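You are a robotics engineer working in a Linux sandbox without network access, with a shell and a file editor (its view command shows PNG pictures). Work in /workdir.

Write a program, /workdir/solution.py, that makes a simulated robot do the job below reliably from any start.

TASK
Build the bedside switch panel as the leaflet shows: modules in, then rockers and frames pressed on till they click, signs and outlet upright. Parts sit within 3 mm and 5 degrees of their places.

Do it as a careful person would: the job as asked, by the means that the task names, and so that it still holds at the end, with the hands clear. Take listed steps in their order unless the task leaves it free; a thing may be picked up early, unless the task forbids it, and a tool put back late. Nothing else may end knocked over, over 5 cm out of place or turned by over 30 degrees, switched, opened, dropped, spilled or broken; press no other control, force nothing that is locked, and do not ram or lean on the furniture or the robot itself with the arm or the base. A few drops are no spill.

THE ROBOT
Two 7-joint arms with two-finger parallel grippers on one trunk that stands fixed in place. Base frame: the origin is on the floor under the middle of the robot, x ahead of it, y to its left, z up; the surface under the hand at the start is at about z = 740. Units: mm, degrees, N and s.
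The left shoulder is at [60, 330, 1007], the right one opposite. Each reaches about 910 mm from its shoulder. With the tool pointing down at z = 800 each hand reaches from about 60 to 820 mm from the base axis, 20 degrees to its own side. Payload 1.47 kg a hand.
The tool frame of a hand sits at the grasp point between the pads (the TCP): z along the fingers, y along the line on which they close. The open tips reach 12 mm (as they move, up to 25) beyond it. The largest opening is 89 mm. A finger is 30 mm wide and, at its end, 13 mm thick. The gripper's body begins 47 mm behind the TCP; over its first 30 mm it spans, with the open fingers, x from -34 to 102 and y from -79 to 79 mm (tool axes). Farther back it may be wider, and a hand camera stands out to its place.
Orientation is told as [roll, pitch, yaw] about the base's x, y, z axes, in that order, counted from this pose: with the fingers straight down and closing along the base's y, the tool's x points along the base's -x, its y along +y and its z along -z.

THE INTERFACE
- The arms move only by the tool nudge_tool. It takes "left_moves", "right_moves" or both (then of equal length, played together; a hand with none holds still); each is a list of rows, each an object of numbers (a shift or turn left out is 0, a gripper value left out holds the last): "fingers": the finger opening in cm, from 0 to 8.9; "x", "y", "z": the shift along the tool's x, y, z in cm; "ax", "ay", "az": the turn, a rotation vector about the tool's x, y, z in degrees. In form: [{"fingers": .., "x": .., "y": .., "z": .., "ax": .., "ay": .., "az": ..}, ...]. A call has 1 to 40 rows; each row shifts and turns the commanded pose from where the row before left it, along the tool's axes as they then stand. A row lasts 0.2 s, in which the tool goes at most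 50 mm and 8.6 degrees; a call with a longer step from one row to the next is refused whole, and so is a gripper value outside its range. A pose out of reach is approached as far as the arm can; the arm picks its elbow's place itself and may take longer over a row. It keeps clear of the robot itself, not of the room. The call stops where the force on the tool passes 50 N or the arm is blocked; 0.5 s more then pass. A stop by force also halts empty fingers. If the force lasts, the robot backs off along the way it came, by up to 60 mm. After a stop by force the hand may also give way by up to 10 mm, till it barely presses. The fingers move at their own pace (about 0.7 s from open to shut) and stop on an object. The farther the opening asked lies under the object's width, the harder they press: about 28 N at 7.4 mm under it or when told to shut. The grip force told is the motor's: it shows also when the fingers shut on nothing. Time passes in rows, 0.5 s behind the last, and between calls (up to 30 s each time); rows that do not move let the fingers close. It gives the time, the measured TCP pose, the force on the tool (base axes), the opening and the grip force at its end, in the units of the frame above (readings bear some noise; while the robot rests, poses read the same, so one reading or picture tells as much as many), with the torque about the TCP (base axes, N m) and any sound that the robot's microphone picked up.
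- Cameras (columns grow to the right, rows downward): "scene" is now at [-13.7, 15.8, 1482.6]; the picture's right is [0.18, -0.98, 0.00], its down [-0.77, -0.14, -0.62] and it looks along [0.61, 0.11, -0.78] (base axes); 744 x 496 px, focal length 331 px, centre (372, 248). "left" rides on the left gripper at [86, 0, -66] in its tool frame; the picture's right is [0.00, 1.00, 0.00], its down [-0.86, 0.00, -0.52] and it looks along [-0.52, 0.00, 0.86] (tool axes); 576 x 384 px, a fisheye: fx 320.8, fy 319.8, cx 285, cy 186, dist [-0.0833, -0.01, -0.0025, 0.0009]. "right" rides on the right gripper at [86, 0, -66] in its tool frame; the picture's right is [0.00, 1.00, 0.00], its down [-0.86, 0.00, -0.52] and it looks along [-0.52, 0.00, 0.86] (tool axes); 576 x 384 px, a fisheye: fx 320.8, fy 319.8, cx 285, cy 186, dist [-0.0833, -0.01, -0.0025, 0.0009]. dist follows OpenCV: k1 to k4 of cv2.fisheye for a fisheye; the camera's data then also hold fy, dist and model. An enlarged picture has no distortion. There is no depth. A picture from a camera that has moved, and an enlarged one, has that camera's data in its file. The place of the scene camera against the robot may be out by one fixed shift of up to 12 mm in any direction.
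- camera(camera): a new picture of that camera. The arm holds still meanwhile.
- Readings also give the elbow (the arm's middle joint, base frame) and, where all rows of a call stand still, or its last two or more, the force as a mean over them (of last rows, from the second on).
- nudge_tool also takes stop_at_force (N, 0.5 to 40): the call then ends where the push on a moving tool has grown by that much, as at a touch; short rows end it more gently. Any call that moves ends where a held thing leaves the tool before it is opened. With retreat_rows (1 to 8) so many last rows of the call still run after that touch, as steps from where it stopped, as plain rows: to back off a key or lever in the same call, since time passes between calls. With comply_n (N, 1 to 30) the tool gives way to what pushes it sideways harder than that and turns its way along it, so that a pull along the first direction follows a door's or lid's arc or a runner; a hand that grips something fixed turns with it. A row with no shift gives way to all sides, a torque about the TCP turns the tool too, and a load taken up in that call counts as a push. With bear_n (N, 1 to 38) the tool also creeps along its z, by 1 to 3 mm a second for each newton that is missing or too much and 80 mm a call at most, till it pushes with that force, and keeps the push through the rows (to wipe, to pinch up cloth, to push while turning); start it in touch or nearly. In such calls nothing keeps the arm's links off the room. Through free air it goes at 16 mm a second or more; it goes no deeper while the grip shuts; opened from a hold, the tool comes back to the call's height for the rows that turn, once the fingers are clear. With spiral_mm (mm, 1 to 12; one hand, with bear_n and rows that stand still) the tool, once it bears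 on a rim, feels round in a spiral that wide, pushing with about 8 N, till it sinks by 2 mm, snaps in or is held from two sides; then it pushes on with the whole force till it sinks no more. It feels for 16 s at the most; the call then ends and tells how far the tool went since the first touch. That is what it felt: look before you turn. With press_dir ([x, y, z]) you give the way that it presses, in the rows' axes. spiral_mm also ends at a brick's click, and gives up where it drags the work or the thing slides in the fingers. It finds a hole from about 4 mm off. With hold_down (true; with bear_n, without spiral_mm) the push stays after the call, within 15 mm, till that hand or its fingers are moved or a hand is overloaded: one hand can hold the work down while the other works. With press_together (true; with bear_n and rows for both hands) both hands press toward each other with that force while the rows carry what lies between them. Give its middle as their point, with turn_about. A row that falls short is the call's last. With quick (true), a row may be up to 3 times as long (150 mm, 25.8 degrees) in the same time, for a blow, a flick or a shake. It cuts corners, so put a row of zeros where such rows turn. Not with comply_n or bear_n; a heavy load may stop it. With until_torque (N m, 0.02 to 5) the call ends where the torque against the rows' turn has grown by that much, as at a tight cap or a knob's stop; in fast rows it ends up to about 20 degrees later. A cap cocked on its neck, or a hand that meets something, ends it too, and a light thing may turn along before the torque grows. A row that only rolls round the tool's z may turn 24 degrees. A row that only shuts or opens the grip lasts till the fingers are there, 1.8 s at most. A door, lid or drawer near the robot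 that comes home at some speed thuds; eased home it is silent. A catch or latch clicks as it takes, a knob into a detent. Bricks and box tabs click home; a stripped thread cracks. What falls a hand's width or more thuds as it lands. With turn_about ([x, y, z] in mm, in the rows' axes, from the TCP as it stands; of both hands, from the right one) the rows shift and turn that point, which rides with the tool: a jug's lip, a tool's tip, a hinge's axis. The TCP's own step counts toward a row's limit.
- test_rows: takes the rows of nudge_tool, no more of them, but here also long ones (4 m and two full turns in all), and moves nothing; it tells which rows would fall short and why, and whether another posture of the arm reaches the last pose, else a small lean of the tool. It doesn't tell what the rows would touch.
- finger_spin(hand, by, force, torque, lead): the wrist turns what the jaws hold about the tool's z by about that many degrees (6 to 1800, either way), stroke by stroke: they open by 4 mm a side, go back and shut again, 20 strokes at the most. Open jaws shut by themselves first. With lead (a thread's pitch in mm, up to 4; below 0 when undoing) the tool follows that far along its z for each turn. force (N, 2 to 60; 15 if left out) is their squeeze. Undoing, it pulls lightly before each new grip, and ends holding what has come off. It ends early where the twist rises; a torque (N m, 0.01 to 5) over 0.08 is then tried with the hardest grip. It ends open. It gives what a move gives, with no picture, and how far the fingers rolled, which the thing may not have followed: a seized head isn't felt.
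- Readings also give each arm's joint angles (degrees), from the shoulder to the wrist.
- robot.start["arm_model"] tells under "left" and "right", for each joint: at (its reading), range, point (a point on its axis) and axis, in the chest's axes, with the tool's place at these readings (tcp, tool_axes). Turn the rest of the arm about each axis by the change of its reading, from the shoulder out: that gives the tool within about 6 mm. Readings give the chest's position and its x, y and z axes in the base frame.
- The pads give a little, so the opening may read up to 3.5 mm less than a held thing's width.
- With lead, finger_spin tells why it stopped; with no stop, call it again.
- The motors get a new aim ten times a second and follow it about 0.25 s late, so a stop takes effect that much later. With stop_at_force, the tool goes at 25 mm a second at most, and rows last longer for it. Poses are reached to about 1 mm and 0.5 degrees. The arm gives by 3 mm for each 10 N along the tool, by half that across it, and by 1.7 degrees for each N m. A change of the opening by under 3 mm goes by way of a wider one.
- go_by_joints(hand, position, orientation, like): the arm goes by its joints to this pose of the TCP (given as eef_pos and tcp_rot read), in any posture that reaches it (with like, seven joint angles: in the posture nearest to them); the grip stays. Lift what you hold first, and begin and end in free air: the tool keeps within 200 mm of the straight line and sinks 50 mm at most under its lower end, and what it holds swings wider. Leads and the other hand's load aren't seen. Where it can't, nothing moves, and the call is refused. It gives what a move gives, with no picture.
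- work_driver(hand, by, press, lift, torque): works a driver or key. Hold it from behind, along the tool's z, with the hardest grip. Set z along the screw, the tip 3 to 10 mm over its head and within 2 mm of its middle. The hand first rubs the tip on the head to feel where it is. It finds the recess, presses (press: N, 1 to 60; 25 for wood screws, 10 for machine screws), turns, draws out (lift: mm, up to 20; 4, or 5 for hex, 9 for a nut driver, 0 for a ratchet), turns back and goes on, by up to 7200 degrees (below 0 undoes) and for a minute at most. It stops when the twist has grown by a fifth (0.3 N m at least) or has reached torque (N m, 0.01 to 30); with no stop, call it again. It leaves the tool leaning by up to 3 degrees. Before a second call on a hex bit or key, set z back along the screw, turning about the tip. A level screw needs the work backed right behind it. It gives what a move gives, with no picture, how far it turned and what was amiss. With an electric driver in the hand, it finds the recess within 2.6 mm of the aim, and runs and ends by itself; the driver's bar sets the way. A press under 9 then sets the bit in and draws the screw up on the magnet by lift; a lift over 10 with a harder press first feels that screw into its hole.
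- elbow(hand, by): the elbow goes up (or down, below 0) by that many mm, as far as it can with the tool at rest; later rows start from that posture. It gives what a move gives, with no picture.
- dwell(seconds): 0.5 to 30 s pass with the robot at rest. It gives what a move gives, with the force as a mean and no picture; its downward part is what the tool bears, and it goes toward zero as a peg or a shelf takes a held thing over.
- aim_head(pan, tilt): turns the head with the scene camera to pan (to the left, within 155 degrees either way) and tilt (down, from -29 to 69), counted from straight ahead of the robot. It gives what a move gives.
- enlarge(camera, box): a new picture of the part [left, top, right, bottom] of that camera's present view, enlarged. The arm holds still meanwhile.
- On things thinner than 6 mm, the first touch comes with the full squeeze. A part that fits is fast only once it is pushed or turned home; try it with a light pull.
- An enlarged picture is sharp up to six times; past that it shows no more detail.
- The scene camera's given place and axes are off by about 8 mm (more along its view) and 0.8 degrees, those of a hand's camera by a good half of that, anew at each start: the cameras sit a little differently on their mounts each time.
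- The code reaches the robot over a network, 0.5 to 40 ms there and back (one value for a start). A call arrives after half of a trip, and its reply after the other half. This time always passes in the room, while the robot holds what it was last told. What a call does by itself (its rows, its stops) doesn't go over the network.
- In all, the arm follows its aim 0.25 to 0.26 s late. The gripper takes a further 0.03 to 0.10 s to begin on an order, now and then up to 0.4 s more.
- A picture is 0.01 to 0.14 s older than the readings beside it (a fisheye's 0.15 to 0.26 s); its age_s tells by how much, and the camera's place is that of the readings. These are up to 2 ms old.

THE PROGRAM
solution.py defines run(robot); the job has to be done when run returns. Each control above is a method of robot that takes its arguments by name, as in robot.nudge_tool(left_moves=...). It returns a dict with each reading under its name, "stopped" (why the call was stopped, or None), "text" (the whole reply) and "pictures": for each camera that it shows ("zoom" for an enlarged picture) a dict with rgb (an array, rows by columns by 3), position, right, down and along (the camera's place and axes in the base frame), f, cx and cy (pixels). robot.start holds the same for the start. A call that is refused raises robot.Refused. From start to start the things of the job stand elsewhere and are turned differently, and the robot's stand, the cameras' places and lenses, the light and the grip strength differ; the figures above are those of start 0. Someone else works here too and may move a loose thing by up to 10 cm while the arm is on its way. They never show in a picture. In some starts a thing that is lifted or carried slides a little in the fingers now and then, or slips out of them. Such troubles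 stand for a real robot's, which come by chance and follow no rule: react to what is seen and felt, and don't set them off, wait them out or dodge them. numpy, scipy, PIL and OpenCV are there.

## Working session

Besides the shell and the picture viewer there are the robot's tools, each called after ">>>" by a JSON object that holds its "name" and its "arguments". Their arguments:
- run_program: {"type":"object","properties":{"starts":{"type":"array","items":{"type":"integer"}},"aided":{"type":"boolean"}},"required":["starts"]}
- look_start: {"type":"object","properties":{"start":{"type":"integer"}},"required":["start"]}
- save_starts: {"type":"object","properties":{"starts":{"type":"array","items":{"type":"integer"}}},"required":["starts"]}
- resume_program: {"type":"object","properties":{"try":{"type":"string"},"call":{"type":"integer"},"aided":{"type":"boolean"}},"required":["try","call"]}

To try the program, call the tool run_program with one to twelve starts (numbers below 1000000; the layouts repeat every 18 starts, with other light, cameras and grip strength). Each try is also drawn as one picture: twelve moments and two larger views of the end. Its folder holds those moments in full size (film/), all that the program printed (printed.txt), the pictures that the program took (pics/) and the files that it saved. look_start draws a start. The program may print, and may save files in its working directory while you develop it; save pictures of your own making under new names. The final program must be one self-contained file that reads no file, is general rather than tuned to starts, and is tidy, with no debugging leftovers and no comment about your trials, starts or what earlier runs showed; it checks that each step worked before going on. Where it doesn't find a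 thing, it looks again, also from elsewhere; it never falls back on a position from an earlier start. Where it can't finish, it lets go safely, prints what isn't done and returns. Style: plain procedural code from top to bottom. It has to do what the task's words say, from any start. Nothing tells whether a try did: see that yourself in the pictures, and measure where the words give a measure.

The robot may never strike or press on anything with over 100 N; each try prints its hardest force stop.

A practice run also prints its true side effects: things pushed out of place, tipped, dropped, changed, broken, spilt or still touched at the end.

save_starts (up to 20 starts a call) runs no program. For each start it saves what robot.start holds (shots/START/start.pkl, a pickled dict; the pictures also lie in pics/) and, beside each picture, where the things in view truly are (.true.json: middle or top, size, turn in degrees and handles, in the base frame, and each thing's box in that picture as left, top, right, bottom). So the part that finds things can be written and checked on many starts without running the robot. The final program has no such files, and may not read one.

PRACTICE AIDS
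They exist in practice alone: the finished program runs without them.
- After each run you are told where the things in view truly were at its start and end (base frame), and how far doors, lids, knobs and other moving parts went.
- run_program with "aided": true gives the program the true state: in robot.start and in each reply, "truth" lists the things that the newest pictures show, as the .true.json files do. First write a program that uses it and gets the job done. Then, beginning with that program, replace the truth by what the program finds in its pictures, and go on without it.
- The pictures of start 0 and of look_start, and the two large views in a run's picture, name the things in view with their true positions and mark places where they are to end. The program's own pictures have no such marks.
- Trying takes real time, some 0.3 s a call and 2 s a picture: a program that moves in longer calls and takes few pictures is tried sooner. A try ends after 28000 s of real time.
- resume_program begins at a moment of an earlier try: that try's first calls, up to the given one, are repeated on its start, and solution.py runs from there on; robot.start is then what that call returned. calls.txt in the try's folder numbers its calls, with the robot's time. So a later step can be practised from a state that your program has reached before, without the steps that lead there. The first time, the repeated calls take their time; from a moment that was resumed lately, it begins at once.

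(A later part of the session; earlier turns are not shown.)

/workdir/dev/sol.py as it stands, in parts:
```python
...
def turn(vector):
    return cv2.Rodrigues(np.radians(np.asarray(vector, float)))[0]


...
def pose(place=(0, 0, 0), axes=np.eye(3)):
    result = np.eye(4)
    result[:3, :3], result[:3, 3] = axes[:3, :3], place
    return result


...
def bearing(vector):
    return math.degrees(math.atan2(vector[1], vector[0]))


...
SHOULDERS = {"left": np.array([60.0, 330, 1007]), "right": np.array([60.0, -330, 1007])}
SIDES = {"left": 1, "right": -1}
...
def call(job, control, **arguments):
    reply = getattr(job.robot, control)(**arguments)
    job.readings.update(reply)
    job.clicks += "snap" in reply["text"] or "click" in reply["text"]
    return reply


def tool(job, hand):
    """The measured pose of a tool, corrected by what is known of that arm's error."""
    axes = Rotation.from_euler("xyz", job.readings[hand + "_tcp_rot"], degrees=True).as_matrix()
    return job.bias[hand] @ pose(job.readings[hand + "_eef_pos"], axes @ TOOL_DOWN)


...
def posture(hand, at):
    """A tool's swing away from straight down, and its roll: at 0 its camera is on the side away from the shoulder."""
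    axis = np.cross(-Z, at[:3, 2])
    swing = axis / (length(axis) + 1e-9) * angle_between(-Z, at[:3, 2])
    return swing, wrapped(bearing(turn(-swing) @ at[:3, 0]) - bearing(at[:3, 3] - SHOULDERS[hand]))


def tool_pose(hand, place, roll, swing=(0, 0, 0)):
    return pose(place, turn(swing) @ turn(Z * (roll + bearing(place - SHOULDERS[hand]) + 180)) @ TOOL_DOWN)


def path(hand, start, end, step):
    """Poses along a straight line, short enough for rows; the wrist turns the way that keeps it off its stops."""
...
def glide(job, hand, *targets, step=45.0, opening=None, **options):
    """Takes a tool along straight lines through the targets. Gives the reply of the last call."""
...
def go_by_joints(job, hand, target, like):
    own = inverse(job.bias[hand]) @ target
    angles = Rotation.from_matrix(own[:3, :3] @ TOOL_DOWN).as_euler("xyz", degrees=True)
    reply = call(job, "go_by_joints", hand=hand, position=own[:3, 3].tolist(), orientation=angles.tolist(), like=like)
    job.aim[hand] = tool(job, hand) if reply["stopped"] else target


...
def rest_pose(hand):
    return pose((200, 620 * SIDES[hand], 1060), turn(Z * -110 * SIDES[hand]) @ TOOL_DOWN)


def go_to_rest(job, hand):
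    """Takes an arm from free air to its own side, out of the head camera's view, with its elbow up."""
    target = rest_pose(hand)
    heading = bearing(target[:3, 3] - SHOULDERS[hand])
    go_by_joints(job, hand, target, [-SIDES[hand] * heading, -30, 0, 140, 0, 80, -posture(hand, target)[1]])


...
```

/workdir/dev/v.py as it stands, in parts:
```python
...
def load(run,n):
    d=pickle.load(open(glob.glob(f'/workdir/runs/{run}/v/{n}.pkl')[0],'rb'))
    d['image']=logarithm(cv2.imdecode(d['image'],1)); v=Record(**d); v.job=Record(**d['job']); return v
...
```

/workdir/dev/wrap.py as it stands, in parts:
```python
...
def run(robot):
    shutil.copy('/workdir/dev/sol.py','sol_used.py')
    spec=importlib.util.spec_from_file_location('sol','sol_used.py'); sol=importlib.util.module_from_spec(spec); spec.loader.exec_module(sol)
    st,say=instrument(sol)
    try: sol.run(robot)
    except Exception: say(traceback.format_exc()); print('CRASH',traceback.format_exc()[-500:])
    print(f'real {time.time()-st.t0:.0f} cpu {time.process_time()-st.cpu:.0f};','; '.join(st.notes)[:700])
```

View /workdir/pics/v.png

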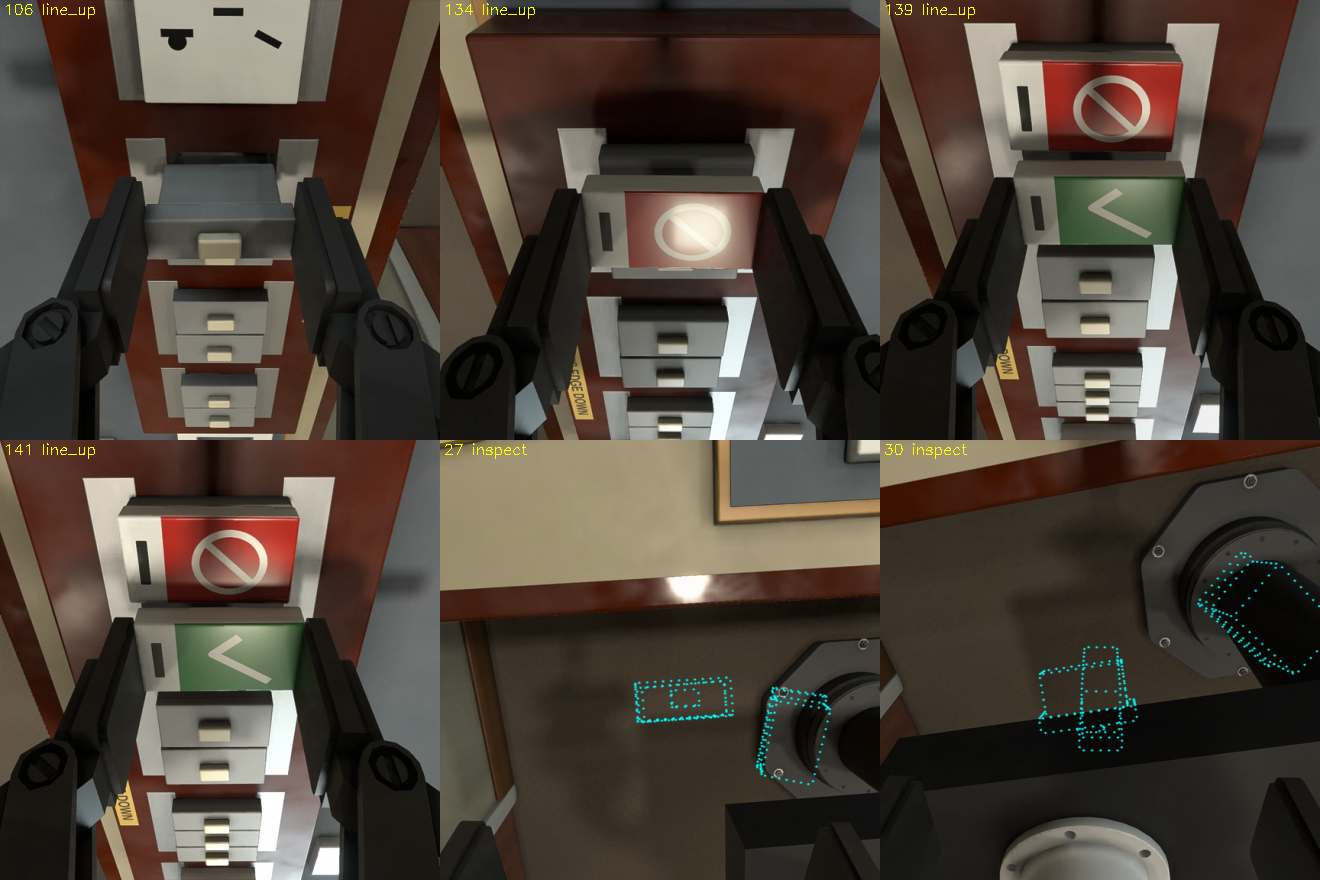

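```bash
cd /workdir; grep -n "== END\|NOTE" runs/015_start16/log.txt | grep -v "stock v\|line_up refused" | sed 's/left hand out of reach, approached as far as the arm can/L-oor/; s/right hand out of reach, approached as far as the arm can/R-oor/; s/NOTE //; s/ module/M/; s/ rocker/R/' | awk '{ $2=""; print}' | cut -c1-70 | awk '{k=$3 $4 $6; if(k==p){n++} else {if(n)printf "(+%d) ",n; n=0; printf "%s | ", $0}; p=k}' | cut -c1-7000
```

```text
3:  c20 L-oor: row 6 (row 6: joint 1 at its end | (+1) 40:  c49 take failed wideM | 70:  c85 bear 8 spiral | 74:  c90 == END wideM True real 187 cpu 50 | 78:  c91 L-oor: row 6 (row 6: joint 1, 6 at its | (+2) 87:  c95 not within reach | 90:  c96 L-oor: row 1 (row 1: joint 1, 6 at its | (+2) 98:  c100 not within reach | 101:  c101 L-oor: row 1 (row 1: joint 1, 6 at its | (+2) 109:  c105 not within reach | 112:  c106 L-oor: row 1 (row 1: joint 1, 6 at its | (+2) 120:  c110 not within reach | 123:  c111 L-oor: row 1 (row 1: joint 1, 6 at its | (+2) 131:  c115 not within reach | 133:  c115 make room wideM | 136:  c116 L-oor: row 1 (row 1: joint 1, 6 at its | (+2) 146:  c120 not within reach | 149:  c121 L-oor: row 1 (row 1: joint 1, 6 at its | (+2) 157:  c125 not within reach | 160:  c126 L-oor: row 2 (row 2: joint 1, 6 at its | (+2) 168:  c130 not within reach | 171:  c131 L-oor: row 6 (row 6: joint 1, 6, 7 at i | (+2) 207:  c175 bear 8 spiral | 211:  c181 == END wideM True real 401 cpu 91 | (+1) 250:  c228 bear 8 spiral | 254:  c233 == END wideM True real 474 cpu 98 | (+1) 284:  c276 take failed narrowM | 290:  c280 gone narrowM v 49 | 311:  c309 == END narrowM True real 560 cpu 111 | 336:  c341 bear 8 spiral | 340:  c346 == END narrowM True real 614 cpu 123 | 363:  c377 bear 8 spiral | 367:  c382 == END narrowM True real 658 cpu 129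 | 378:  c394 held v 70 None | (+4) 448:  c475 gone redR v 80 | 455:  c488 L-oor: row 15 (row 15: joint 1 at its e | (+2) 464:  c492 gone redR v 82 | 471:  c505 L-oor: row 15 (row 15: joint 1, 6 at it | (+2) 480:  c509 gone redR v 84 | 487:  c522 L-oor: row 15 (row 15: joint 1 at its e | (+2) 496:  c526 gone redR v 86 | 503:  c539 L-oor: row 15 (row 15: joint 1 at its e | (+2) 512:  c543 gone redR v 88 | 519:  c556 L-oor: row 15 (row 15: joint 1 at its e | (+2) 528:  c560 gone redR v 90 | 535:  c573 L-oor: row 15 (row 15: joint 1 at its e | (+2) 544:  c577 gone redR v 92 | 551:  c590 L-oor: row 15 (row 15: joint 1 at its e | (+2) 560:  c594 gone redR v 94 | 567:  c607 L-oor: row 15 (row 15: joint 1 at its e | (+2) 576:  c611 gone redR v 96 | 577:  c611 == END redR False real 1021 cpu 237 | 581:  c612 L-oor: row 7 (row 7: joint 1, 6 at its | (+2) 589:  c616 not within reach | 603:  c632 L-oor: row 7 (row 7: joint 6, 7 at its | (+2) 611:  c636 not within reach | 618:  c646 take failed greenR | (+2) 642:  c678 held v 104 None | (+1) 670:1015.8  held v 108 None | 686:1044.3  held v 111 None | 702:1074.2  held v 114 None | 716:1099.8  held v 116 None | 730:1125.3  held v 118 None | 744:1150.6  held v 120 None | 758:1176.4  held v 122 None | 774:1204.9  held v 125 None | 780:1215.0  == END greenR False real 1362 cpu 271 | 798:1251.6  == END blueR True real 1395 cpu 274 | 808:1269.5  held v 131 None | 823:1293.3  held v 133 None | 837:1316.5  held v 135 None | 852:1340.1  held v 137 None | 863:1351.5  gone orangeR v 138 | 894:1411.1  held v 142 None | 918:1451.2  held v 145 None | 932:1473.8  held v 147 None | 946:1497.7  held v 149 None | 970:1537.8  held v 152 None | 985:1560.3  held v 154 None | 991:1568.8  == END orangeR False real 1808 cpu 315 | 1014:1601.5  no plan redR [310.3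 272.1 766.1] y-89 u[ 99 1 -12] 1.7s | 1015:1601.5  make room redR | 1023:1627.6  stopped in row 11 (left hand): the held thing left the to | 1024:1627.6  DROP frame [593.4 218.5 750. ] y0 u[ 0 0 100] | 1026:1627.6  no plan redR [310.3 272.1 766.1] y-89 u[ 99 1 -12] 1.6s | 1031:1634.7  gone redR v 159 | 1044:1664.5  L-oor: row 14 (row 14: joint 1, 6 at it | 1046:1665.3  L-oor: row 1 (row 1: joint 1, 6 at its | (+1) 1055:1667.0  gone redR v 161 | 1068:1695.5  L-oor: row 14 (row 14: joint 1, 6 at it | 1070:1696.2  L-oor: row 1 (row 1: joint 1, 6 at its | (+1) 1078:1698.0  not within reach | 1081:1710.7  L-oor: row 4 (row 4: joint 1, 6 at its | 1083:1712.2  L-oor: row 5 (row 5: joint 1, 6 at its | 1085:1713.2  L-oor: row 2 (row 2: joint 1, 6 at its | 1091:1714.2  not within reach | 1092:1714.2  no plan redR [568.3 214.3 758.5] y158 u[ 0 2 -100] 12.0s | 1097:1737.2  no plan redR [569.7 213. 758. ] y-21 u[ 0 0 -100] 11.4s | 1098:1737.2  make room redR | 1107:1760.1  not within reach | (+3) 1128:1792.3  kind greenR is yellow rocker | 1138:1812.6  gone redR v 173 | 1141:1824.8  L-oor: row 4 (row 4: joint 6, 7 at its | 1143:1825.5  L-oor: row 1 (row 1: joint 6, 7 at its | (+1) 1149:1827.3  kind yellowR is green rocker | 1164:1861.5  R-oor: row 12 (row 12: the arm would m | 1166:1862.2  R-oor: row 1 (row 1: the arm would mee | (+1) 1173:1864.0  gone redR v 176 | (+1) 1209:1945.3  R-oor: row 12 (row 12: the arm would m | 1211:1946.1  R-oor: row 1 (row 1: the arm would mee | (+4) 1228:1955.0  gone redR v 182 | 1250:1989.6  no plan redR [732. -82.3 752.3] y1 u[ 31 0 -95] 1.6s | 1252:2000.8  L-oor: row 5 (row 5: joint 1 at its end | 1254:2001.6  L-oor: row 1 (row 1: joint 1 at its end | (+1) 1261:2003.4  gone redR v 185 | 1277:2032.2  no plan redR [300.6 281.4 757.7] y89 u[-69 -1 72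] 1.7s | 1282:2040.6  gone redR v 188 | 1307:2082.8  no plan redR [302.6 303.9 757.4] y91 u[-70 -1 72] 1.7s | 1312:2090.3  gone redR v 192 | (+1) 1350:2143.5  no plan redR [732.1 -99.1 752.1] y1 u[ 30 1 -96] 1.8s | 1352:2153.5  L-oor: row 4 (row 4: joint 1 at its end | 1354:2154.3  L-oor: row 1 (row 1: joint 1 at its end | (+1) 1361:2156.0  gone redR v 197 | 1362:2156.0  == END redR False real 2549 cpu 670 | 1366:2166.5  L-oor: row 6 (row 6: joint 7 at its end | 1368:2167.2  L-oor: row 1 (row 1: joint 7 at its end | (+1) 1374:2169.0  not within reach | 1380:2177.0  gone greenR v 199 | 1397:2204.8  not within reach | 1400:2212.2  L-oor: row 18 (row 18: joint 6, 7 at it | 1402:2212.9  L-oor: row 1 (row 1: joint 6, 7 at its | (+1) 1408:2214.7  not within reach | 1411:2221.2  L-oor: row 1 (row 1: joint 6, 7 at its | (+2) 1419:2223.7  not within reach | 1422:2232.8  L-oor: row 1 (row 1: joint 6, 7 at its | (+2) 1430:2235.3  not within reach | 1440:2266.9  L-oor: row 12 (row 12: joint 1 at its e | 1442:2267.8  L-oor: row 2 (row 2: joint 1 at its end | 1444:2268.6  L-oor: row 1 (row 1: joint 1 at its end | 1455:2285.5  kind greenR is yellow rocker | 1463:2314.8  L-oor: row 3 (row 3: joint 6, 7 at its | 1465:2315.6  L-oor: row 1 (row 1: joint 6, 7 at its | (+1) 1471:2317.3  not within reach | 1486:2382.9  take failed yellowR | 1489:2398.9  R-oor: row 12 (row 12: the arm would m | 1491:2399.6  R-oor: row 1 (row 1: the arm would mee | (+1) 1498:2401.4  gone redR v 211 | 1508:2431.5  kind greenR is yellow rocker | 1509:2431.5  no plan yellowR [494.2 309.6 758.2] y58 u[ -1 0 -100] 25. | (+1) 1513:2465.5  no plan yellowR [495.8 308.7 758.3] y59 u[ -1 0 -100] 26. | 1514:2465.5  make room yellowR | 1519:2497.2  not within reach | (+3) 1537:2529.7  L-oor: row 7 (row 7: joint 7 at its end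 | 1539:2530.4  L-oor: row 1 (row 1: joint 7 at its end | (+1) 1545:2532.2  not within reach | 1560:2572.3  take failed yellowR | 1564:2578.1  no plan yellowR [460.1 320. 760.5] y-120 u[ 14 18 -97] 28 | 1565:2578.1  make room yellowR | 156
```

View /workdir/runs/015_start16/film.png

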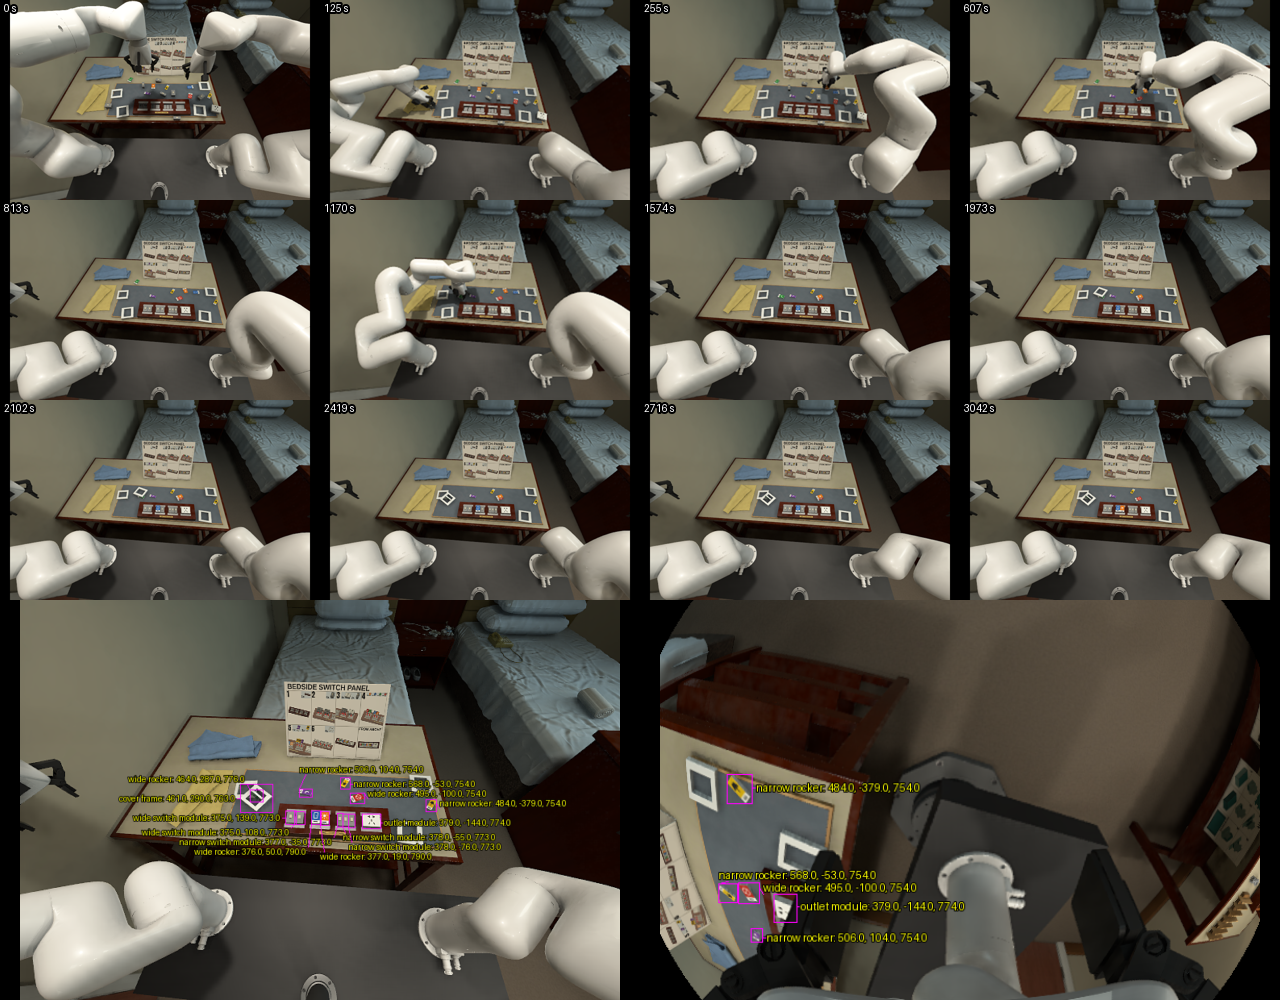

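```bash
cd /workdir; ls runs/015_start16 | head -20; head -c 1500 runs/015_start16/calls.txt; echo; head -5 runs/015_start16/log.txt | cut -c1-300; python - <<'E'
import pickle,numpy as np
np.set_printoptions(suppress=True,precision=2,linewidth=170)
for s in (0,3,16):
    d=pickle.load(open(f'shots/{s}/start.pkl','rb'))
    print(s,d['left_joint angles'],d['right_joint angles'],d['left_eef_pos'],d['right_eef_pos'],d['chest position'])
for h in ('left','right'):
    m=d['arm_model'][h]
    print(h,{k:v for k,v in m.items() if k!='joints'} if isinstance(m,dict) else '')
    for j in (m['joints'] if 'joints' in m else []): print('  ',j)
E
ls shots; cat dev/base.py | head -60
```

```text
__pycache__
calls.txt
film
film.png
log.txt
pics
printed.txt
sol_used.py
solution.py
v
1 4.6 s go_by_joints
2 8.1 s go_by_joints
3 9.2 s aim_head
4 9.2 s camera
5 9.3 s enlarge
6 9.4 s enlarge
7 9.4 s enlarge
8 9.5 s enlarge
9 9.5 s enlarge
10 9.6 s enlarge
11 9.7 s enlarge
12 9.7 s enlarge
13 9.8 s enlarge
14 15.7 s nudge_tool
15 16.8 s dwell
16 16.8 s enlarge
17 21.1 s nudge_tool
18 22.1 s dwell
19 22.1 s enlarge
20 26.5 s nudge_tool
21 27.5 s dwell
22 27.5 s enlarge
23 30.5 s nudge_tool
24 31.5 s dwell
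25 31.5 s enlarge
26 38.1 s nudge_tool
27 44.8 s nudge_tool
28 45.8 s dwell
29 45.8 s enlarge
30 50.1 s nudge_tool
31 51.2 s dwell
32 51.2 s enlarge
33 54.0 s nudge_tool
34 55.1 s dwell
35 55.1 s enlarge
36 58.4 s nudge_tool
37 59.5 s dwell
38 59.5 s enlarge
39 63.9 s nudge_tool
40 89.1 s nudge_tool
41 90.6 s nudge_tool
42 91.6 s dwell
43 91.7 s enlarge
44 98.0 s test_rows
45 99.0 s nudge_tool
46 99.8 s go_by_joints
47 101.3 s nudge_tool
48 102.3 s nudge_tool
49 103.2 s nudge_tool
50 104.3 s nudge_tool
51 106.1 s nudge_tool
52 106.8 s nudge_tool
53 107.9 s dwell
54 107.9 s enlarge
55 116.9 s nudge_tool
56 117.6 s nudge_tool
57 118.7 s dwell
58 118.7 s enlarge
59 120.6 s test_rows
60 121.6 s nudge_tool
61 122.3 s go_by_joints
62 124.5 s nudge_tool
63 126.1 s nudge_tool
64 128.4 s nudge_tool
65 130.6 s nudge_tool
66 132.1 s nudge_tool
67 133.0 s nudge_tool
68 134.2 s nudge_tool
69 135.2 s nudge_tool
70 136.0 s nudge_tool
71 137.0 s dwell
72 137.0 s enlarge
73 138.5 s test_rows
74 139.4 s nudge_tool
75 140.2 s go_by_joints
76 141.6 s nudge_tool
77 143.0 s nudge_t
   9.2 c13 head view 1
  26.5 c20     nudge_tool ['left hand out of reach, approached as far as the arm can: row 6 (row 6: joint 1 at its end (1 is at the shoulder); short by 13.0 mm and 7.0 degrees)'] F [0.9, -0.6, 0.3] op 88.7
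  26.5 c20 NOTE left hand out of reach, approached as far as the arm can: row 6 (row 6: joint 1 at its end
  30.5 c23     nudge_tool ['left hand out of reach, approached as far as the arm can: row 7 (row 7: joint 6, 7 at its end (1 is at the shoulder); short by 1.0 mm and 6.0 degrees)'] F [-0.2, 0.3, -0.5] op 88.7
  30.5 c23 NOTE left hand out of reach, approached as far as the arm can: row 7 (row 7: joint 6, 7 at its 
0 [-84.7, -28.1, 65.2, 111.2, 25.6, 82.2, 154.0] [26.2, -4.6, 4.2, 110.2, 0.3, 74.4, -149.7] [493.0, 363.5, 1052.0] [452.3, -98.6, 1039.1] [-0.1, -0.1, 1006.9]
3 [64.3, -29.9, -53.8, 118.3, -24.0, 81.3, -161.6] [28.5, -1.6, 4.0, 109.0, 0.1, 72.6, -147.5] [459.9, 351.1, 1047.7] [456.4, -77.0, 1026.2] [-0.0, -0.2, 1007.1]
16 [28.8, -3.7, 2.4, 107.3, 0.2, 76.4, -148.9] [80.4, -30.6, -48.4, 124.1, -22.9, 78.2, -138.8] [453.7, 90.7, 1050.4] [419.1, -196.1, 1030.2] [-0.1, 0.0, 1006.8]
left {'at': [28.79, -3.66, 2.41, 107.3, 0.15, 76.36, -148.85], 'range': [[-175.0, 175.0], [-116.0, 118.0], [-175.0, 175.0], [-3.0, 181.0], [-175.0, 175.0], [-95.0, 178.0], [-175.0, 175.0]], 'point': [[60.0, 330.0, 0.0], [60.0, 330.0, 0.0], [43.6, 339.0, 292.4], [88.4, 311.9, 295.7], [388.8, 130.0, 290.3], [388.8, 130.0, 290.3], [453.8, 90.7, 193.3]], 'axis': [[0.0, 0.0, -1.0], [0.4816, 0.8764, 0.0], [0.0559, -0.0307, -0.998], [0.5179, 0.8554, 0.0027], [-0.8316, 0.5028, 0.2359], [0.5174, 0.8558, 0.0001], [0.0001, -0.0001, 1.0]], 'slides': [False, False, False, False, False, False, False], 'tcp': [453.8, 90.7, 43.5], 'tool_axes': [[-1.0, 0.0001, 0.0001], [0.0001, 1.0, 0.0001], [-0.0001, 0.0001, -1.0]]}
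right {'at': [80.43, -30.56, -48.42, 124.13, -22.87, 78.24, -138.79], 'range': [[-175.0, 175.0], [-116.0, 118.0], [-175.0, 175.0], [-3.0, 181.0], [-175.0, 175.0], [-95.0, 178.0], [-175.0, 175.0]], 'point': [[60.0, -330.0, 0.0], [60.0, -330.0, 0.0], [35.2, -476.9, 252.3], [79.0, -453.8, 270.0], [362.0, -246.0, 270.1], [362.0, -246.0, 270.1], [419.2, -196.0, 173.1]], 'axis': [[0.0, 0.0, 1.0], [-0.9861, 0.1662, 0.0], [-0.0845, -0.5013, 0.8611], [-0.5474, 0.7455, 0.3803], [0.7366, 0.6449, -0.2038], [-0.6587, 0.7524, -0.0002], [0.0002, -0.0001, -1.0]], 'slides': [False, False, False, False, False, False, False], 'tcp': [419.3, -196.0, 23.4], 'tool_axes': [[-1.0, 0.0002, -0.0002], [0.0002, 1.0, -0.0001], [0.0002, -0.0001, -1.0]]}
0
1
10
1000
11
12
13
14
15
16
17
18
2
3
32
4
5
54321
6
7
8
9
import numpy as np, pickle
from scipy.spatial.transform import Rotation as Rot
R0=np.diag([-1.,1,-1])
def rpy2R(a): return Rot.from_euler('xyz',a,degrees=True).as_matrix()@R0
def Rd(yaw,pitch=0,roll=0): return rpy2R([roll,pitch,yaw])
class B:
    def __init__(s,robot):
        s.r=robot; s.last=dict(robot.start); s.log=[]
    def upd(s,r):
        s.last.update({k:v for k,v in r.items() if k!='pictures'}); return r
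    def pose(s,h): return np.array(s.last[h+'_eef_pos']), rpy2R(s.last[h+'_tcp_rot'])
    def rows(s,h,p,R,f=None,step=40,astep=8,start=None):
        p0,Ra=start or s.pose(h)
        p=np.array(p,float)
        rv=Rot.from_matrix(Ra.T@R).as_rotvec(degrees=True)
        n=max(1,int(np.ceil(max(np.linalg.norm(p-p0)/step,np.linalg.norm(rv)/astep))))
        out=[];Rc=Ra
        for i in range(n):
            d=Rc.T@(p-p0)/n/10
            row=dict(x=d[0],y=d[1],z=d[2],ax=rv[0]/n,ay=rv[1]/n,az=rv[2]/n)
            if f is not None: row['fingers']=f/10
            out.append({k:float(v) for k,v in row.items()})
            Rc=Rc@Rot.from_rotvec(rv/n,degrees=True).as_matrix()
        return out
    def go(s,h,p,R,f=None,step=40,astep=8,say=True,**kw):
        rows=s.rows(h,p,R,f,step,astep)
        while rows:
            r=s.upd(s.r.nudge_tool(**{h+'_moves':rows[:40]},**kw)); rows=rows[40:]
            if r['stopped']: break
        if say: s.say(h,r,p)
        return r
    def say(s,h,r,p=None):
        ex=[l for l in r['text'].split('\n') if not l.startswith(('left_','right_','chest','time_s','head pan'))]
        print(r['time_s'],h,None if p is None else np.round(p,1),r[h+'_eef_pos'],r[h+'_tcp_rot'],'F',r[h+'_contact_force'],'T',r[h+'_torque'],'op',r[h+'_opening'],r[h+'_finger_force'],r['stopped'],ex)
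    def grip(s,h,f,n=5):
        r=s.upd(s.r.nudge_tool(**{h+'_moves':[dict(fingers=f/10)]*n})); s.say(h,r); return r
    def cam(s,c): return s.r.camera(camera=c)
    def zoom(s,c,box): return s.r.enlarge(camera=c,box=[int(b) for b in box])
    def settle(s,h,p,R,f=None,**kw):
        s.go(h,p,R,f,say=False,**kw)
        r=s.upd(s.r.dwell(seconds=1.0))
        r=s.go(h,p,R,f,say=False)
        r=s.upd(s.r.dwell(seconds=0.5)); s.say(h,r,p)
        return r
    def shot(s,h,pt,span):
        p,R=s.pose(h)
        c=s.r.start['pictures'][h]
        R_s=rpy2R(s.r.start[h+'_tcp_rot']); 
        A=R@R_s.T@np.array([c['right'],c['down'],c['along']]).T
        o=p+R@np.array([86,0,-66.])
        v=A.T@(np.array(pt)-o); th=np.arccos(v[2]/np.linalg.norm(v)); k=c['dist']
        thd=th*(1+k[0]*th**2+k[1]*th**4); u=v[:2]/max(1e-9,np.linalg.norm(v[:2]))*thd*c['f']+[c['cx'],c['cy']]
        u[0]=np.clip(u[0],span/2,576-span/2);u[1]=np.clip(u[1],span/2,384-span/2)
        r=s.zoom(h,[u[0]-span/2,u[1]-span/2,u[0]+span/2,u[1]+span/2])
        z=r['pictures']['zoom']; z=dict(z,hand=h,tcp=p,R=R,joints=s.last[h+'_joint angles'])
        s.log.append(z); return z
    def save(s): pickle.dump(s.log,open('log.pkl','wb'))
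def lookpose(pt,yaw,pitch,dist,ang=20):
    """tool pose so that pt is seen ang degrees off the tool's z from the camera"""
    R=Rd(yaw)@Rot.from_euler('y',pitch,degrees=True).as_matrix()
```

```bash
cd /workdir; cp solution.py dev/solution_wrap.py; cat > solution.py <<'E'
import sys,pickle
sys.path.insert(0,'/workdir/dev')
from sol import *
np.set_printoptions(suppress=True,precision=0,linewidth=200)
def run(robot):
    job = Record(robot=robot, readings=dict(robot.start), clicks=0, hand=None, aim={}, bias={hand: np.eye(4) for hand in SIDES})
    out=open('j.txt','w',buffering=1)
    def say(h,w):
        at=tool(job,h); print(f"{job.readings['time_s']:.1f}",w,at[:3,3],f"hd{bearing(at[:3,3]-SHOULDERS[h]):.0f} roll{posture(h,at)[1]:.0f}",np.array(job.readings[h+'_joint angles']),np.array(job.readings[h+'_elbow']),job.readings['text'][job.readings['text'].find('row'):][:60] if 'out of' in job.readings['text'] else '',file=out)
    for h in SIDES:
        say(h,'start'); go_to_rest(job,h); say(h,'rest')
    for h in SIDES:
        s=SIDES[h]
        def nominal(at): return [-s*bearing(at[:3,3]-SHOULDERS[h]),0,0,100,0,80,-posture(h,at)[1]]
        for p,roll,tilt in (((377,60,890),90,0),((377,60,890),0,35),((377,60,890),-90,0),((330,400,860),120,0),((620,100,860),-100,0),((330,-60,860),60,0),((560,300,860),0,50)):
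            at=tool_pose(h,np.array(p)*[1,s,1.],roll)@pose(axes=turn(Y*tilt))
            glide(job,h,at); say(h,'glide')
            if h=='left':
                go_by_joints(job,h,at,nominal(at)); say(h,'  nominal')
            else:
                call(job,'elbow',hand=h,by=300); say(h,'  elbow')
        glide(job,h,rest_pose(h)); say(h,'glide rest')
E
echo
```

```text
(no output)
```

>>> {"name": "run_program", "arguments": {"starts": [16]}}

```text
start 16: the program ran to its end; ended at 108 s after 32 calls; force stops 0; side effects: none; picture: runs/016_start16/film.png
truly, at the start (base frame, mm): wide switch module middle [639.0, 18.0, 757.0], turned -13.0 degrees; wide switch module middle [463.0, -306.0, 767.0], turned -143.0 degrees; wide switch module middle [383.0, 374.0, 767.0], turned -2.0 degrees; wide switch module middle [498.0, -98.0, 767.0], turned -90.0 degrees; narrow switch module middle [580.0, 141.0, 767.0], turned -84.0 degrees; narrow switch module middle [488.0, -20.0, 767.0], turned -31.0 degrees; narrow switch module middle [295.0, -114.0, 757.0], turned 178.0 degrees; outlet module middle [358.0, -387.0, 768.0], turned -106.0 degrees; wide rocker middle [484.0, -230.0, 754.0], turned 76.0 degrees; wide rocker middle [661.0, 266.0, 744.0], turned -115.0 degrees; wide rocker middle [571.0, -242.0, 754.0], turned 6.0 degrees; wide rocker middle [578.0, 60.0, 754.0], turned -90.0 degrees; narrow rocker middle [568.0, -53.0, 754.0], turned 64.0 degrees; narrow rocker middle [484.0, -379.0, 754.0], turned -123.0 degrees; narrow rocker middle [506.0, 104.0, 754.0], turned 167.0 degrees; cover frame middle [345.0, 267.0, 756.0], turned -168.0 degrees
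truly, at the end (base frame, mm): wide switch module middle [639.0, 18.0, 757.0], turned -13.0 degrees; wide switch module middle [463.0, -306.0, 767.0], turned -143.0 degrees; wide switch module middle [383.0, 374.0, 767.0], turned -2.0 degrees; wide switch module middle [498.0, -98.0, 767.0], turned -90.0 degrees; narrow switch module middle [580.0, 141.0, 767.0], turned -84.0 degrees; narrow switch module middle [488.0, -20.0, 767.0], turned -31.0 degrees; narrow switch module middle [295.0, -114.0, 757.0], turned 178.0 degrees; outlet module middle [358.0, -387.0, 768.0], turned -106.0 degrees; wide rocker middle [484.0, -230.0, 754.0], turned 76.0 degrees; wide rocker middle [661.0, 266.0, 744.0], turned -115.0 degrees; wide rocker middle [571.0, -242.0, 754.0], turned 6.0 degrees; wide rocker middle [578.0, 60.0, 754.0], turned -90.0 degrees; narrow rocker middle [568.0, -53.0, 754.0], turned 64.0 degrees; narrow rocker middle [484.0, -379.0, 754.0], turned -123.0 degrees; narrow rocker middle [506.0, 104.0, 754.0], turned 167.0 degrees; cover frame middle [345.0, 267.0, 756.0], turned -168.0 degrees
```

```bash
cd /workdir; cat runs/016_start16/j.txt
```

```text
0.0 start [ 454.   91. 1050.] hd-31 roll-149 [  29.   -4.    2.  107.    0.   76. -149.] [  87.  313. 1305.] 
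3.8 rest [ 200.  620. 1060.] hd64 roll6 [-67. -31.   2. 130.   1.  81.   5.] [  19.  232. 1285.] 
3.8 start [ 419. -196. 1030.] hd20 roll160 [  80.  -31.  -48.  124.  -23.   78. -139.] [  78. -453. 1277.] 
7.3 rest [ 200. -620. 1060.] hd-64 roll-6 [-62. -31.  -2. 130.  -0.  81.   6.] [  10. -238. 1284.] 
10.8 glide [376.  58. 892.] hd-41 roll90 [-50. -46.  80. 131.  50.  69.  53.] [ -32.  139. 1213.] 
11.9   nominal [378.  60. 890.] hd-40 roll90 [-56. -68.  76. 129.  65.  86.  43.] [ -43.   80. 1125.] 
15.4 glide [377.  60. 890.] hd-40 roll-0 [ -3. -22.  56. 156.  80.   9. -61.] [ -17.  281. 1290.] 
16.4   nominal [377.  60. 890.] hd-40 roll0 [  7. -18.  46. 157.  74.   4. -57.] [  -0.  300. 1299.] 
19.3 glide [377.  60. 891.] hd-40 roll-90 [ -8.  -6.  48. 135.   6.  49. -95.] [  63.  290. 1300.] 
23.1   nominal [377.  60. 889.] hd-40 roll-90 [145. -93. -68. 128. -79. 109. -36.] [ 330.  456. 1012.] 
30.5 glide [328. 401. 859.] hd15 roll120 [ 63. -89. -68. 156. -69.  98. 175.] [ -28.  609. 1028.] 
35.6   nominal [330. 400. 860.] hd15 roll120 [ 86. -32. -82. 138. 140. -54. -13.] [ 101.  480. 1262.] 
41.3 glide [540. 181. 860.] hd-17 roll-40 [ 160.  -78.  -88.   81.  101.  -94. -176.] [ 349.  379. 1067.] row 26 (row 26: joint 6, 7 at its end (1 is at the shoulder)
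48.0   nominal [620. 100. 860.] hd-22 roll-100 [-28.  77.  92.  85. -77.  92. -64.] [ 338.  416. 1075.] 
51.9 glide [331. -59. 861.] hd-55 roll60 [-19.  61.  91. 120. -64.  77. 102.] [ 319.  367. 1151.] 
56.2   nominal [330. -60. 860.] hd-55 roll60 [127.  36. -79. 122.  42.  58.  30.] [  -6.  157. 1238.] 
58.9 glide [560. 299. 861.] hd-4 roll-0 [ 46.  19. -48. 154. -18. -40.  22.] [ 178.  262. 1273.] 
60.5   nominal [560. 300. 860.] hd-3 roll0 [  3.  13.   0. 155.   0. -38.   0.] [ 176.  323. 1281.] 
64.0 glide rest [ 200.  621. 1058.] hd64 roll6 [ -0. -48. -43. 128. -30.  91.  37.] [-132.  367. 1233.] 
70.6 glide [376. -60. 890.] hd41 roll90 [ 14.  -5.  26. 135.   3.  49. -92.] [  76. -301. 1305.] 
71.5   elbow [376. -60. 889.] hd41 roll90 [ 14.  -5.  26. 135.   3.  49. -92.] [  80. -302. 1303.] row 1
chest position: [-0.1, 0.0, 1006.8]
chest axes: [[1.0,
74.4 glide [377. -60. 890.] hd41 roll-0 [ 30. -15.  22. 161.  53.  -2. -41.] [  23. -327. 1303.] 
75.2   elbow [377. -59. 890.] hd41 roll0 [ 29. -15.  23. 161.  53.  -2. -41.] [  24. -326. 1303.] row 1
chest position: [-0.1, 0.0, 1006.8]
chest axes: [[1.0,
78.3 glide [377. -60. 889.] hd40 roll-90 [-33. -13.  72. 135.  17.  51.  77.] [  44. -258. 1295.] 
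79.3   elbow [377. -60. 889.] hd40 roll-90 [-22.  -9.  62. 135.  10.  50.  82.] [  60. -281. 1301.] row 1
chest position: [-0.1, 0.0, 1006.8]
chest axes: [[1.0,
84.2 glide [ 330. -400.  859.] hd-15 roll120 [  -7.  -30.   -9.  163.   -6.   46. -116.] [ -39. -328. 1289.] 
85.0   elbow [ 330. -400.  858.] hd-15 roll120 [  -7.  -29.   -9.  163.   -6.   46. -116.] [ -39. -328. 1289.] row 1
chest position: [-0.1, 0.0, 1006.8]
chest axes: [[1.0,
90.6 glide [ 621. -100.  857.] hd22 roll-100 [ 17.  32.   6.  91.  -4.  57. 103.] [ 251. -265. 1229.] 
91.4   elbow [ 620. -100.  858.] hd22 roll-100 [ 17.  32.   6.  91.  -4.  57. 102.] [ 248. -264. 1228.] row 1
chest position: [-0.1, 0.0, 1006.8]
chest axes: [[1.0,
97.0 glide [329.  60. 859.] hd55 roll60 [  9.  13.  48. 125. -14.  47. -50.] [ 153. -276. 1284.] 
97.8   elbow [329.  60. 859.] hd55 roll60 [  9.  13.  48. 125. -14.  47. -50.] [ 153. -276. 1284.] row 1
chest position: [-0.1, 0.0, 1006.8]
chest axes: [[1.0,
101.6 glide [ 559. -300.  860.] hd3 roll-0 [ -66.   15.   66.  136. -158.   13.  145.] [ 142. -400. 1283.] 
102.6   elbow [ 559. -301.  859.] hd3 roll0 [ -52.   10.   53.  135. -166.   12.  158.] [ 146. -371. 1288.] row 1
chest position: [-0.1, -0.1, 1006.8]
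chest axes: [[1.0
108.3 glide rest [ 199. -621. 1058.] hd-64 roll-6 [-149.   74.  134.  124.  -49.  114.   60.] [-156. -502. 1119.] 
```

```bash
cd /workdir; cp dev/solution_wrap.py solution.py; grep bearings runs/015_start*/log.txt | cut -c130-420; sed -n '31,74p;186,207p;238,250p;277,292p' runs/015_start16/log.txt | grep -v "locate" | cut -c1-150 | sed 's/  */ /g'
```

```text
1] {'left': '[-0.3  0.3 -1.3] r[0. 0. 0.]', 'right': '[-2.5  0.4 -5.8] r[0.  0.1 0.1]', 'scene': '[14.1  4.8  5.4] r[-0.2 -0.5  0.3]'} {'left': array([0. , 0. , 0.7]), 'right': array([ 0.4, -0.3,  1.8])}
'left': '[ 0.5 -2.7 -0.5] r[ 0.1 -0.1 -0.1]', 'right': '[-3.6 -3.5  9.6] r[-0. -0.  0.]', 'scene': '[ 1.2  8.3 -1.2] r[ 0.3  0.2 -0.1]'} {'left': array([-0. ,  0. , -0.2]), 'right': array([ 0.2, -0. , -0.6])}
 63.9 c39 == FILL wide module -148.7
 63.9 c39 plan wide module left w49/61 roll-9 tilt0 -> roll-59 tilt0 SEAT 0.2s
 91.6 c43 inspect True wide module [384.9 380.7 754.7] y174 u[ 1 -25 97] moved [3.9 7.7 4.6]
 91.6 c43 plan wide module left w49/61 roll-13 tilt-2 -> roll-59 tilt0 SEAT 0.1s
 101.3 c46 lower left 0.0 xy [ 0.1 -0.2]
 104.3 c49 take False off [ 0.3 1. 39.6] op 60.9
 104.3 c49 NOTE take failed wide module
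 104.3 c49 plan wide module left w49/61 roll-13 tilt-2 -> roll-59 tilt0 SEAT 0.2s
 107.9 c53 inspect True wide module [385.8 386.1 746.6] y0 u[ 0 40 92] moved [ 0.9 5.4 -8.1]
 107.9 c53 plan wide module left w49/59 roll-13 tilt0 -> roll0 tilt0 [508.8 242.6 750. ] y-11 u[ 0 0 100] 0.7s
 118.7 c57 inspect True wide module [386.1 385.8 747.7] y-1 u[ 2 37 93] moved [ 0.3 -0.3 1.1]
 118.7 c57 plan wide module left w49/59 roll-13 tilt0 -> roll0 tilt1 [508.8 242.6 750. ] y-11 u[ 0 0 100] 0.5s
 124.5 c60 lower left -0.6 xy [-0.9 -0.1]
 126.1 c61 take True off [-1. -0.1 -0.5] op 48.6
 130.6 c63 lower left 0.2 xy [-0.6 -1. ]
 132.1 c64 nudge_tool ['stopped in row 5 (left hand): TOUCH'] F [0.2, 0.1, 0.1] op 49.3
 132.1 c64 lower left 6.9 xy [ 1.1 -0.7]
 134.2 c66 put down wide module [508.8 242.6 750. ] y-11 u[ 0 0 100]
 134.2 c66 plan wide module left w49/61 roll0 tilt-0 -> roll-59 tilt0 SEAT 0.1s
 137.0 c70 inspect True wide module [509.4 241.5 750.1] y-10 u[ 2 0 100] moved [ 0.6 -1. 0.1]
 137.0 c70 plan wide module left w49/61 roll1 tilt-1 -> roll-59 tilt0 SEAT 0.2s
 141.6 c73 lower left -0.5 xy [-0.1 -0. ]
 143.0 c74 take True off [-0.1 -0. -0.3] op 49.6
 147.1 c76 lower left 0.8 xy [ 0.1 -0.6]
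 148.1 c78 held v 14 [-0.6 0.3 -1.2] r[ 0.2 -1.6 0.2] q0.39 in tool [-0.6 -0.3 47.7]
 148.1 c78 seat [-0.1 0.6 -1. ] r[ 0. 0. -0.1] a1.00 MISS [-0.4 0.2 28.5] r[ 0.4 -1.7 0.4]
 151.8 c83 held v 15 [-0.3 -0.4 0.2] r[-0.1 -0. -0.1] q0.48 in tool [-0.9 0.1 47.5]
 151.8 c83 seat [-0.1 -0.1 -0.8] r[ 0. 0. -0.] a0.98 MISS [ 0.3 0.2 24.1] r[-0.1 -0.2 -0.2]
 153.5 c84 nudge_tool ['stopped in row 4 (left hand): TOUCH'] F [-0.2, 0.5, 1.4] op 49.4
 153.5 c84 lower left 23.2 xy [0.8 0.4]
 157.3 c85 nudge_tool ['the left tool went since the first touch: [-0.4, 0.4, -20.7]', 'stopped in row 3 (left hand): it sank and bears again, or 
 157.3 c85 NOTE bear 8 spiral
 157.3 c85 press True [-0.4 -0.4 -0. ] r[-0.1 -0.5 -0.2]
 161.3 c90 seat [ 0. 1. -0.7] r[ 0. 0. -0.1] a1.00 
 161.3 c90 sits True [-0.2 -0.6 0.1] r[-0.1 1. -0. ] a0.99
 161.3 c90 == END wide module True real 187 cpu 50
 258.4 c148 lower left 11.5 xy [-0. -1.]
 260.5 c150 put down orange rocker [ 584.2 -152.8 750. ] y109 u[ 0 0 100]
 260.5 c150 plan wide module right w49/61 roll-44 tilt-0 -> roll37 tilt0 SEAT 0.2s
 265.7 c154 inspect True wide module [639.7 20.3 739.7] y167 u[ 0 -2 100] moved [-0.1 1.6 1.6]
 265.7 c154 plan wide module right w49/61 roll-44 tilt-0 -> roll37 tilt0 SEAT 0.2s
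 271.6 c157 lower left -0.6 xy [-0.3 0.4]
 273.0 c158 take True off [ 0. -0.7 -0.2] op 49.5
 277.9 c160 lower left -0.9 xy [-0.1 -1.2]
 278.9 c162 held v 28 [ 1. 0.9 -0.8] r[ 0.4 0.2 -0.4] q0.70 in tool [ 2.8 0.9 47.4]
 278.9 c162 seat [ 0.4 -0.8 -0.6] r[0. 0. 0.1] a0.78 MISS [ 1.4 1.6 27.4] r[ 0.4 0.3 -0.7]
 281.1 c165 held v 29 [ 0.4 0.3 -0.2] r[0.1 0. 0.1] q0.70 in tool [ 2.4 1.2 47.6]
 281.1 c165 seat [ 0.2 0.2 -0.5] r[ 0. 0. -0.] a0.75 MISS [ 0.8 0.4 23.4] r[ 0.2 -0.1 -0.1]
 284.8 c170 held v 30 [0.1 0. 0. ] r[ 0.1 -0.3 0. ] q0.68 in tool [ 2.3 1.2 47.6]
 284.8 c170 seat [ 0. 0. -0.5] r[0. 0. 0.] a0.74 MISS [ 0.9 0.4 23.4] r[ 0.3 -0.4 -0.1]
 286.9 c173 held v 31 [-0.7 0.1 0.3] r[ 0.1 0.3 -0. ] q0.71 in tool [ 3. 1.3 47.3]
 286.9 c173 seat [-0.1 -0.1 -0.6] r[ 0. 0. -0.] a0.75 MISS [-0.8 0.4 24.2] r[ 0.3 0.4 -0. ]
 288.8 c174 nudge_tool ['stopped in row 4 (right hand): TOUCH'] F [0.6, -0.7, -0.3] op 49.5
 288.8 c174 lower left 21.9 xy [ 0.3 -0.4]
 307.1 c175 nudge_tool ['the right tool went since the first touch: [-5.7, -0.5, -0.1]'] F [1.0, -7.7, 11.1] op 49.5
 307.1 c175 NOTE bear 8 spiral
 346.8 c213 inspect True wide module [ 466.8 -305.8 750.1] y38 u[ 0 1 100] moved [ 0.4 -0.3 -0. ]
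 346.8 c213 plan wide module right w49/61 roll35 tilt-0 -> roll44 tilt0 SEAT 0.2s
 352.2 c216 lower left -0.7 xy [-0.7 0.1]
 353.7 c217 take True off [ 0.5 0.3 -0.3] op 48.6
 357.5 c219 lower left -0.2 xy [-0.7 0.1]
 358.5 c221 held v 39 [ 1.4 0.4 -1.6] r[-0.1 0.3 -0.1] q0.65 in tool [ 2. 0.4 48.1]
 358.5 c221 seat [ 0.3 0.1 -0.8] r[0. 0. 0.1] a0.89 MISS [ 0.9 0. 27.2] r[ 0.2 0.6 -0.1]
 362.3 c226 held v 40 [-0.4 0.2 0.4] r[-0.1 0.2 -0.2] q0.71 in tool [ 2.4 0.6 47.7]
 362.3 c226 seat [-0. 0. -0.5] r[ 0. 0. -0.] a0.87 MISS [-0.1 -0.1 24.3] r[ 0.1 0.3 -0.3]
 364.2 c227 nudge_tool ['stopped in row 5 (right hand): TOUCH'] F [-1.0, -0.5, -0.2] op 48.6
 364.2 c227 lower left 22.5 xy [ 0.4 -0.3]
 367.7 c228 nudge_tool ['the right tool went since the first touch: [-0.2, -0.9, -19.9]', 'stopped in row 3 (right hand): it sank and bears again,
 367.7 c228 NOTE bear 8 spiral
 407.3 c266 == FILL narrow module 44.5
 407.3 c266 plan narrow module right w49/61 roll114 tilt-2 -> roll51 tilt0 SEAT 0.3s
 411.8 c270 inspect True narrow module [489.5 -19. 749.9] y150 u[ -1 -1 100] moved [-0.8 0.7 0.7]
 411.8 c270 plan narrow module right w49/61 roll114 tilt-0 -> roll51 tilt0 SEAT 0.2s
 415.6 c273 lower left -0.1 xy [-0.4 -1.3]
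 418.8 c276 take False off [ 0. -0.3 39.8] op 60.6
 418.8 c276 NOTE take failed narrow module
 418.8 c276 plan narrow module right w49/61 roll114 tilt-0 -> roll51 tilt0 SEAT 0.2s
 421.7 c280 inspect False narrow module [489.5 -19. 749.9] y150 u[ -1 -1 100] moved [0. 0. 0.]
 421.7 c280 NOTE gone narrow module v 49
 421.7 c280 plan narrow module right w49/61 roll54 tilt1 -> roll51 tilt0 SEAT 0.3s
```

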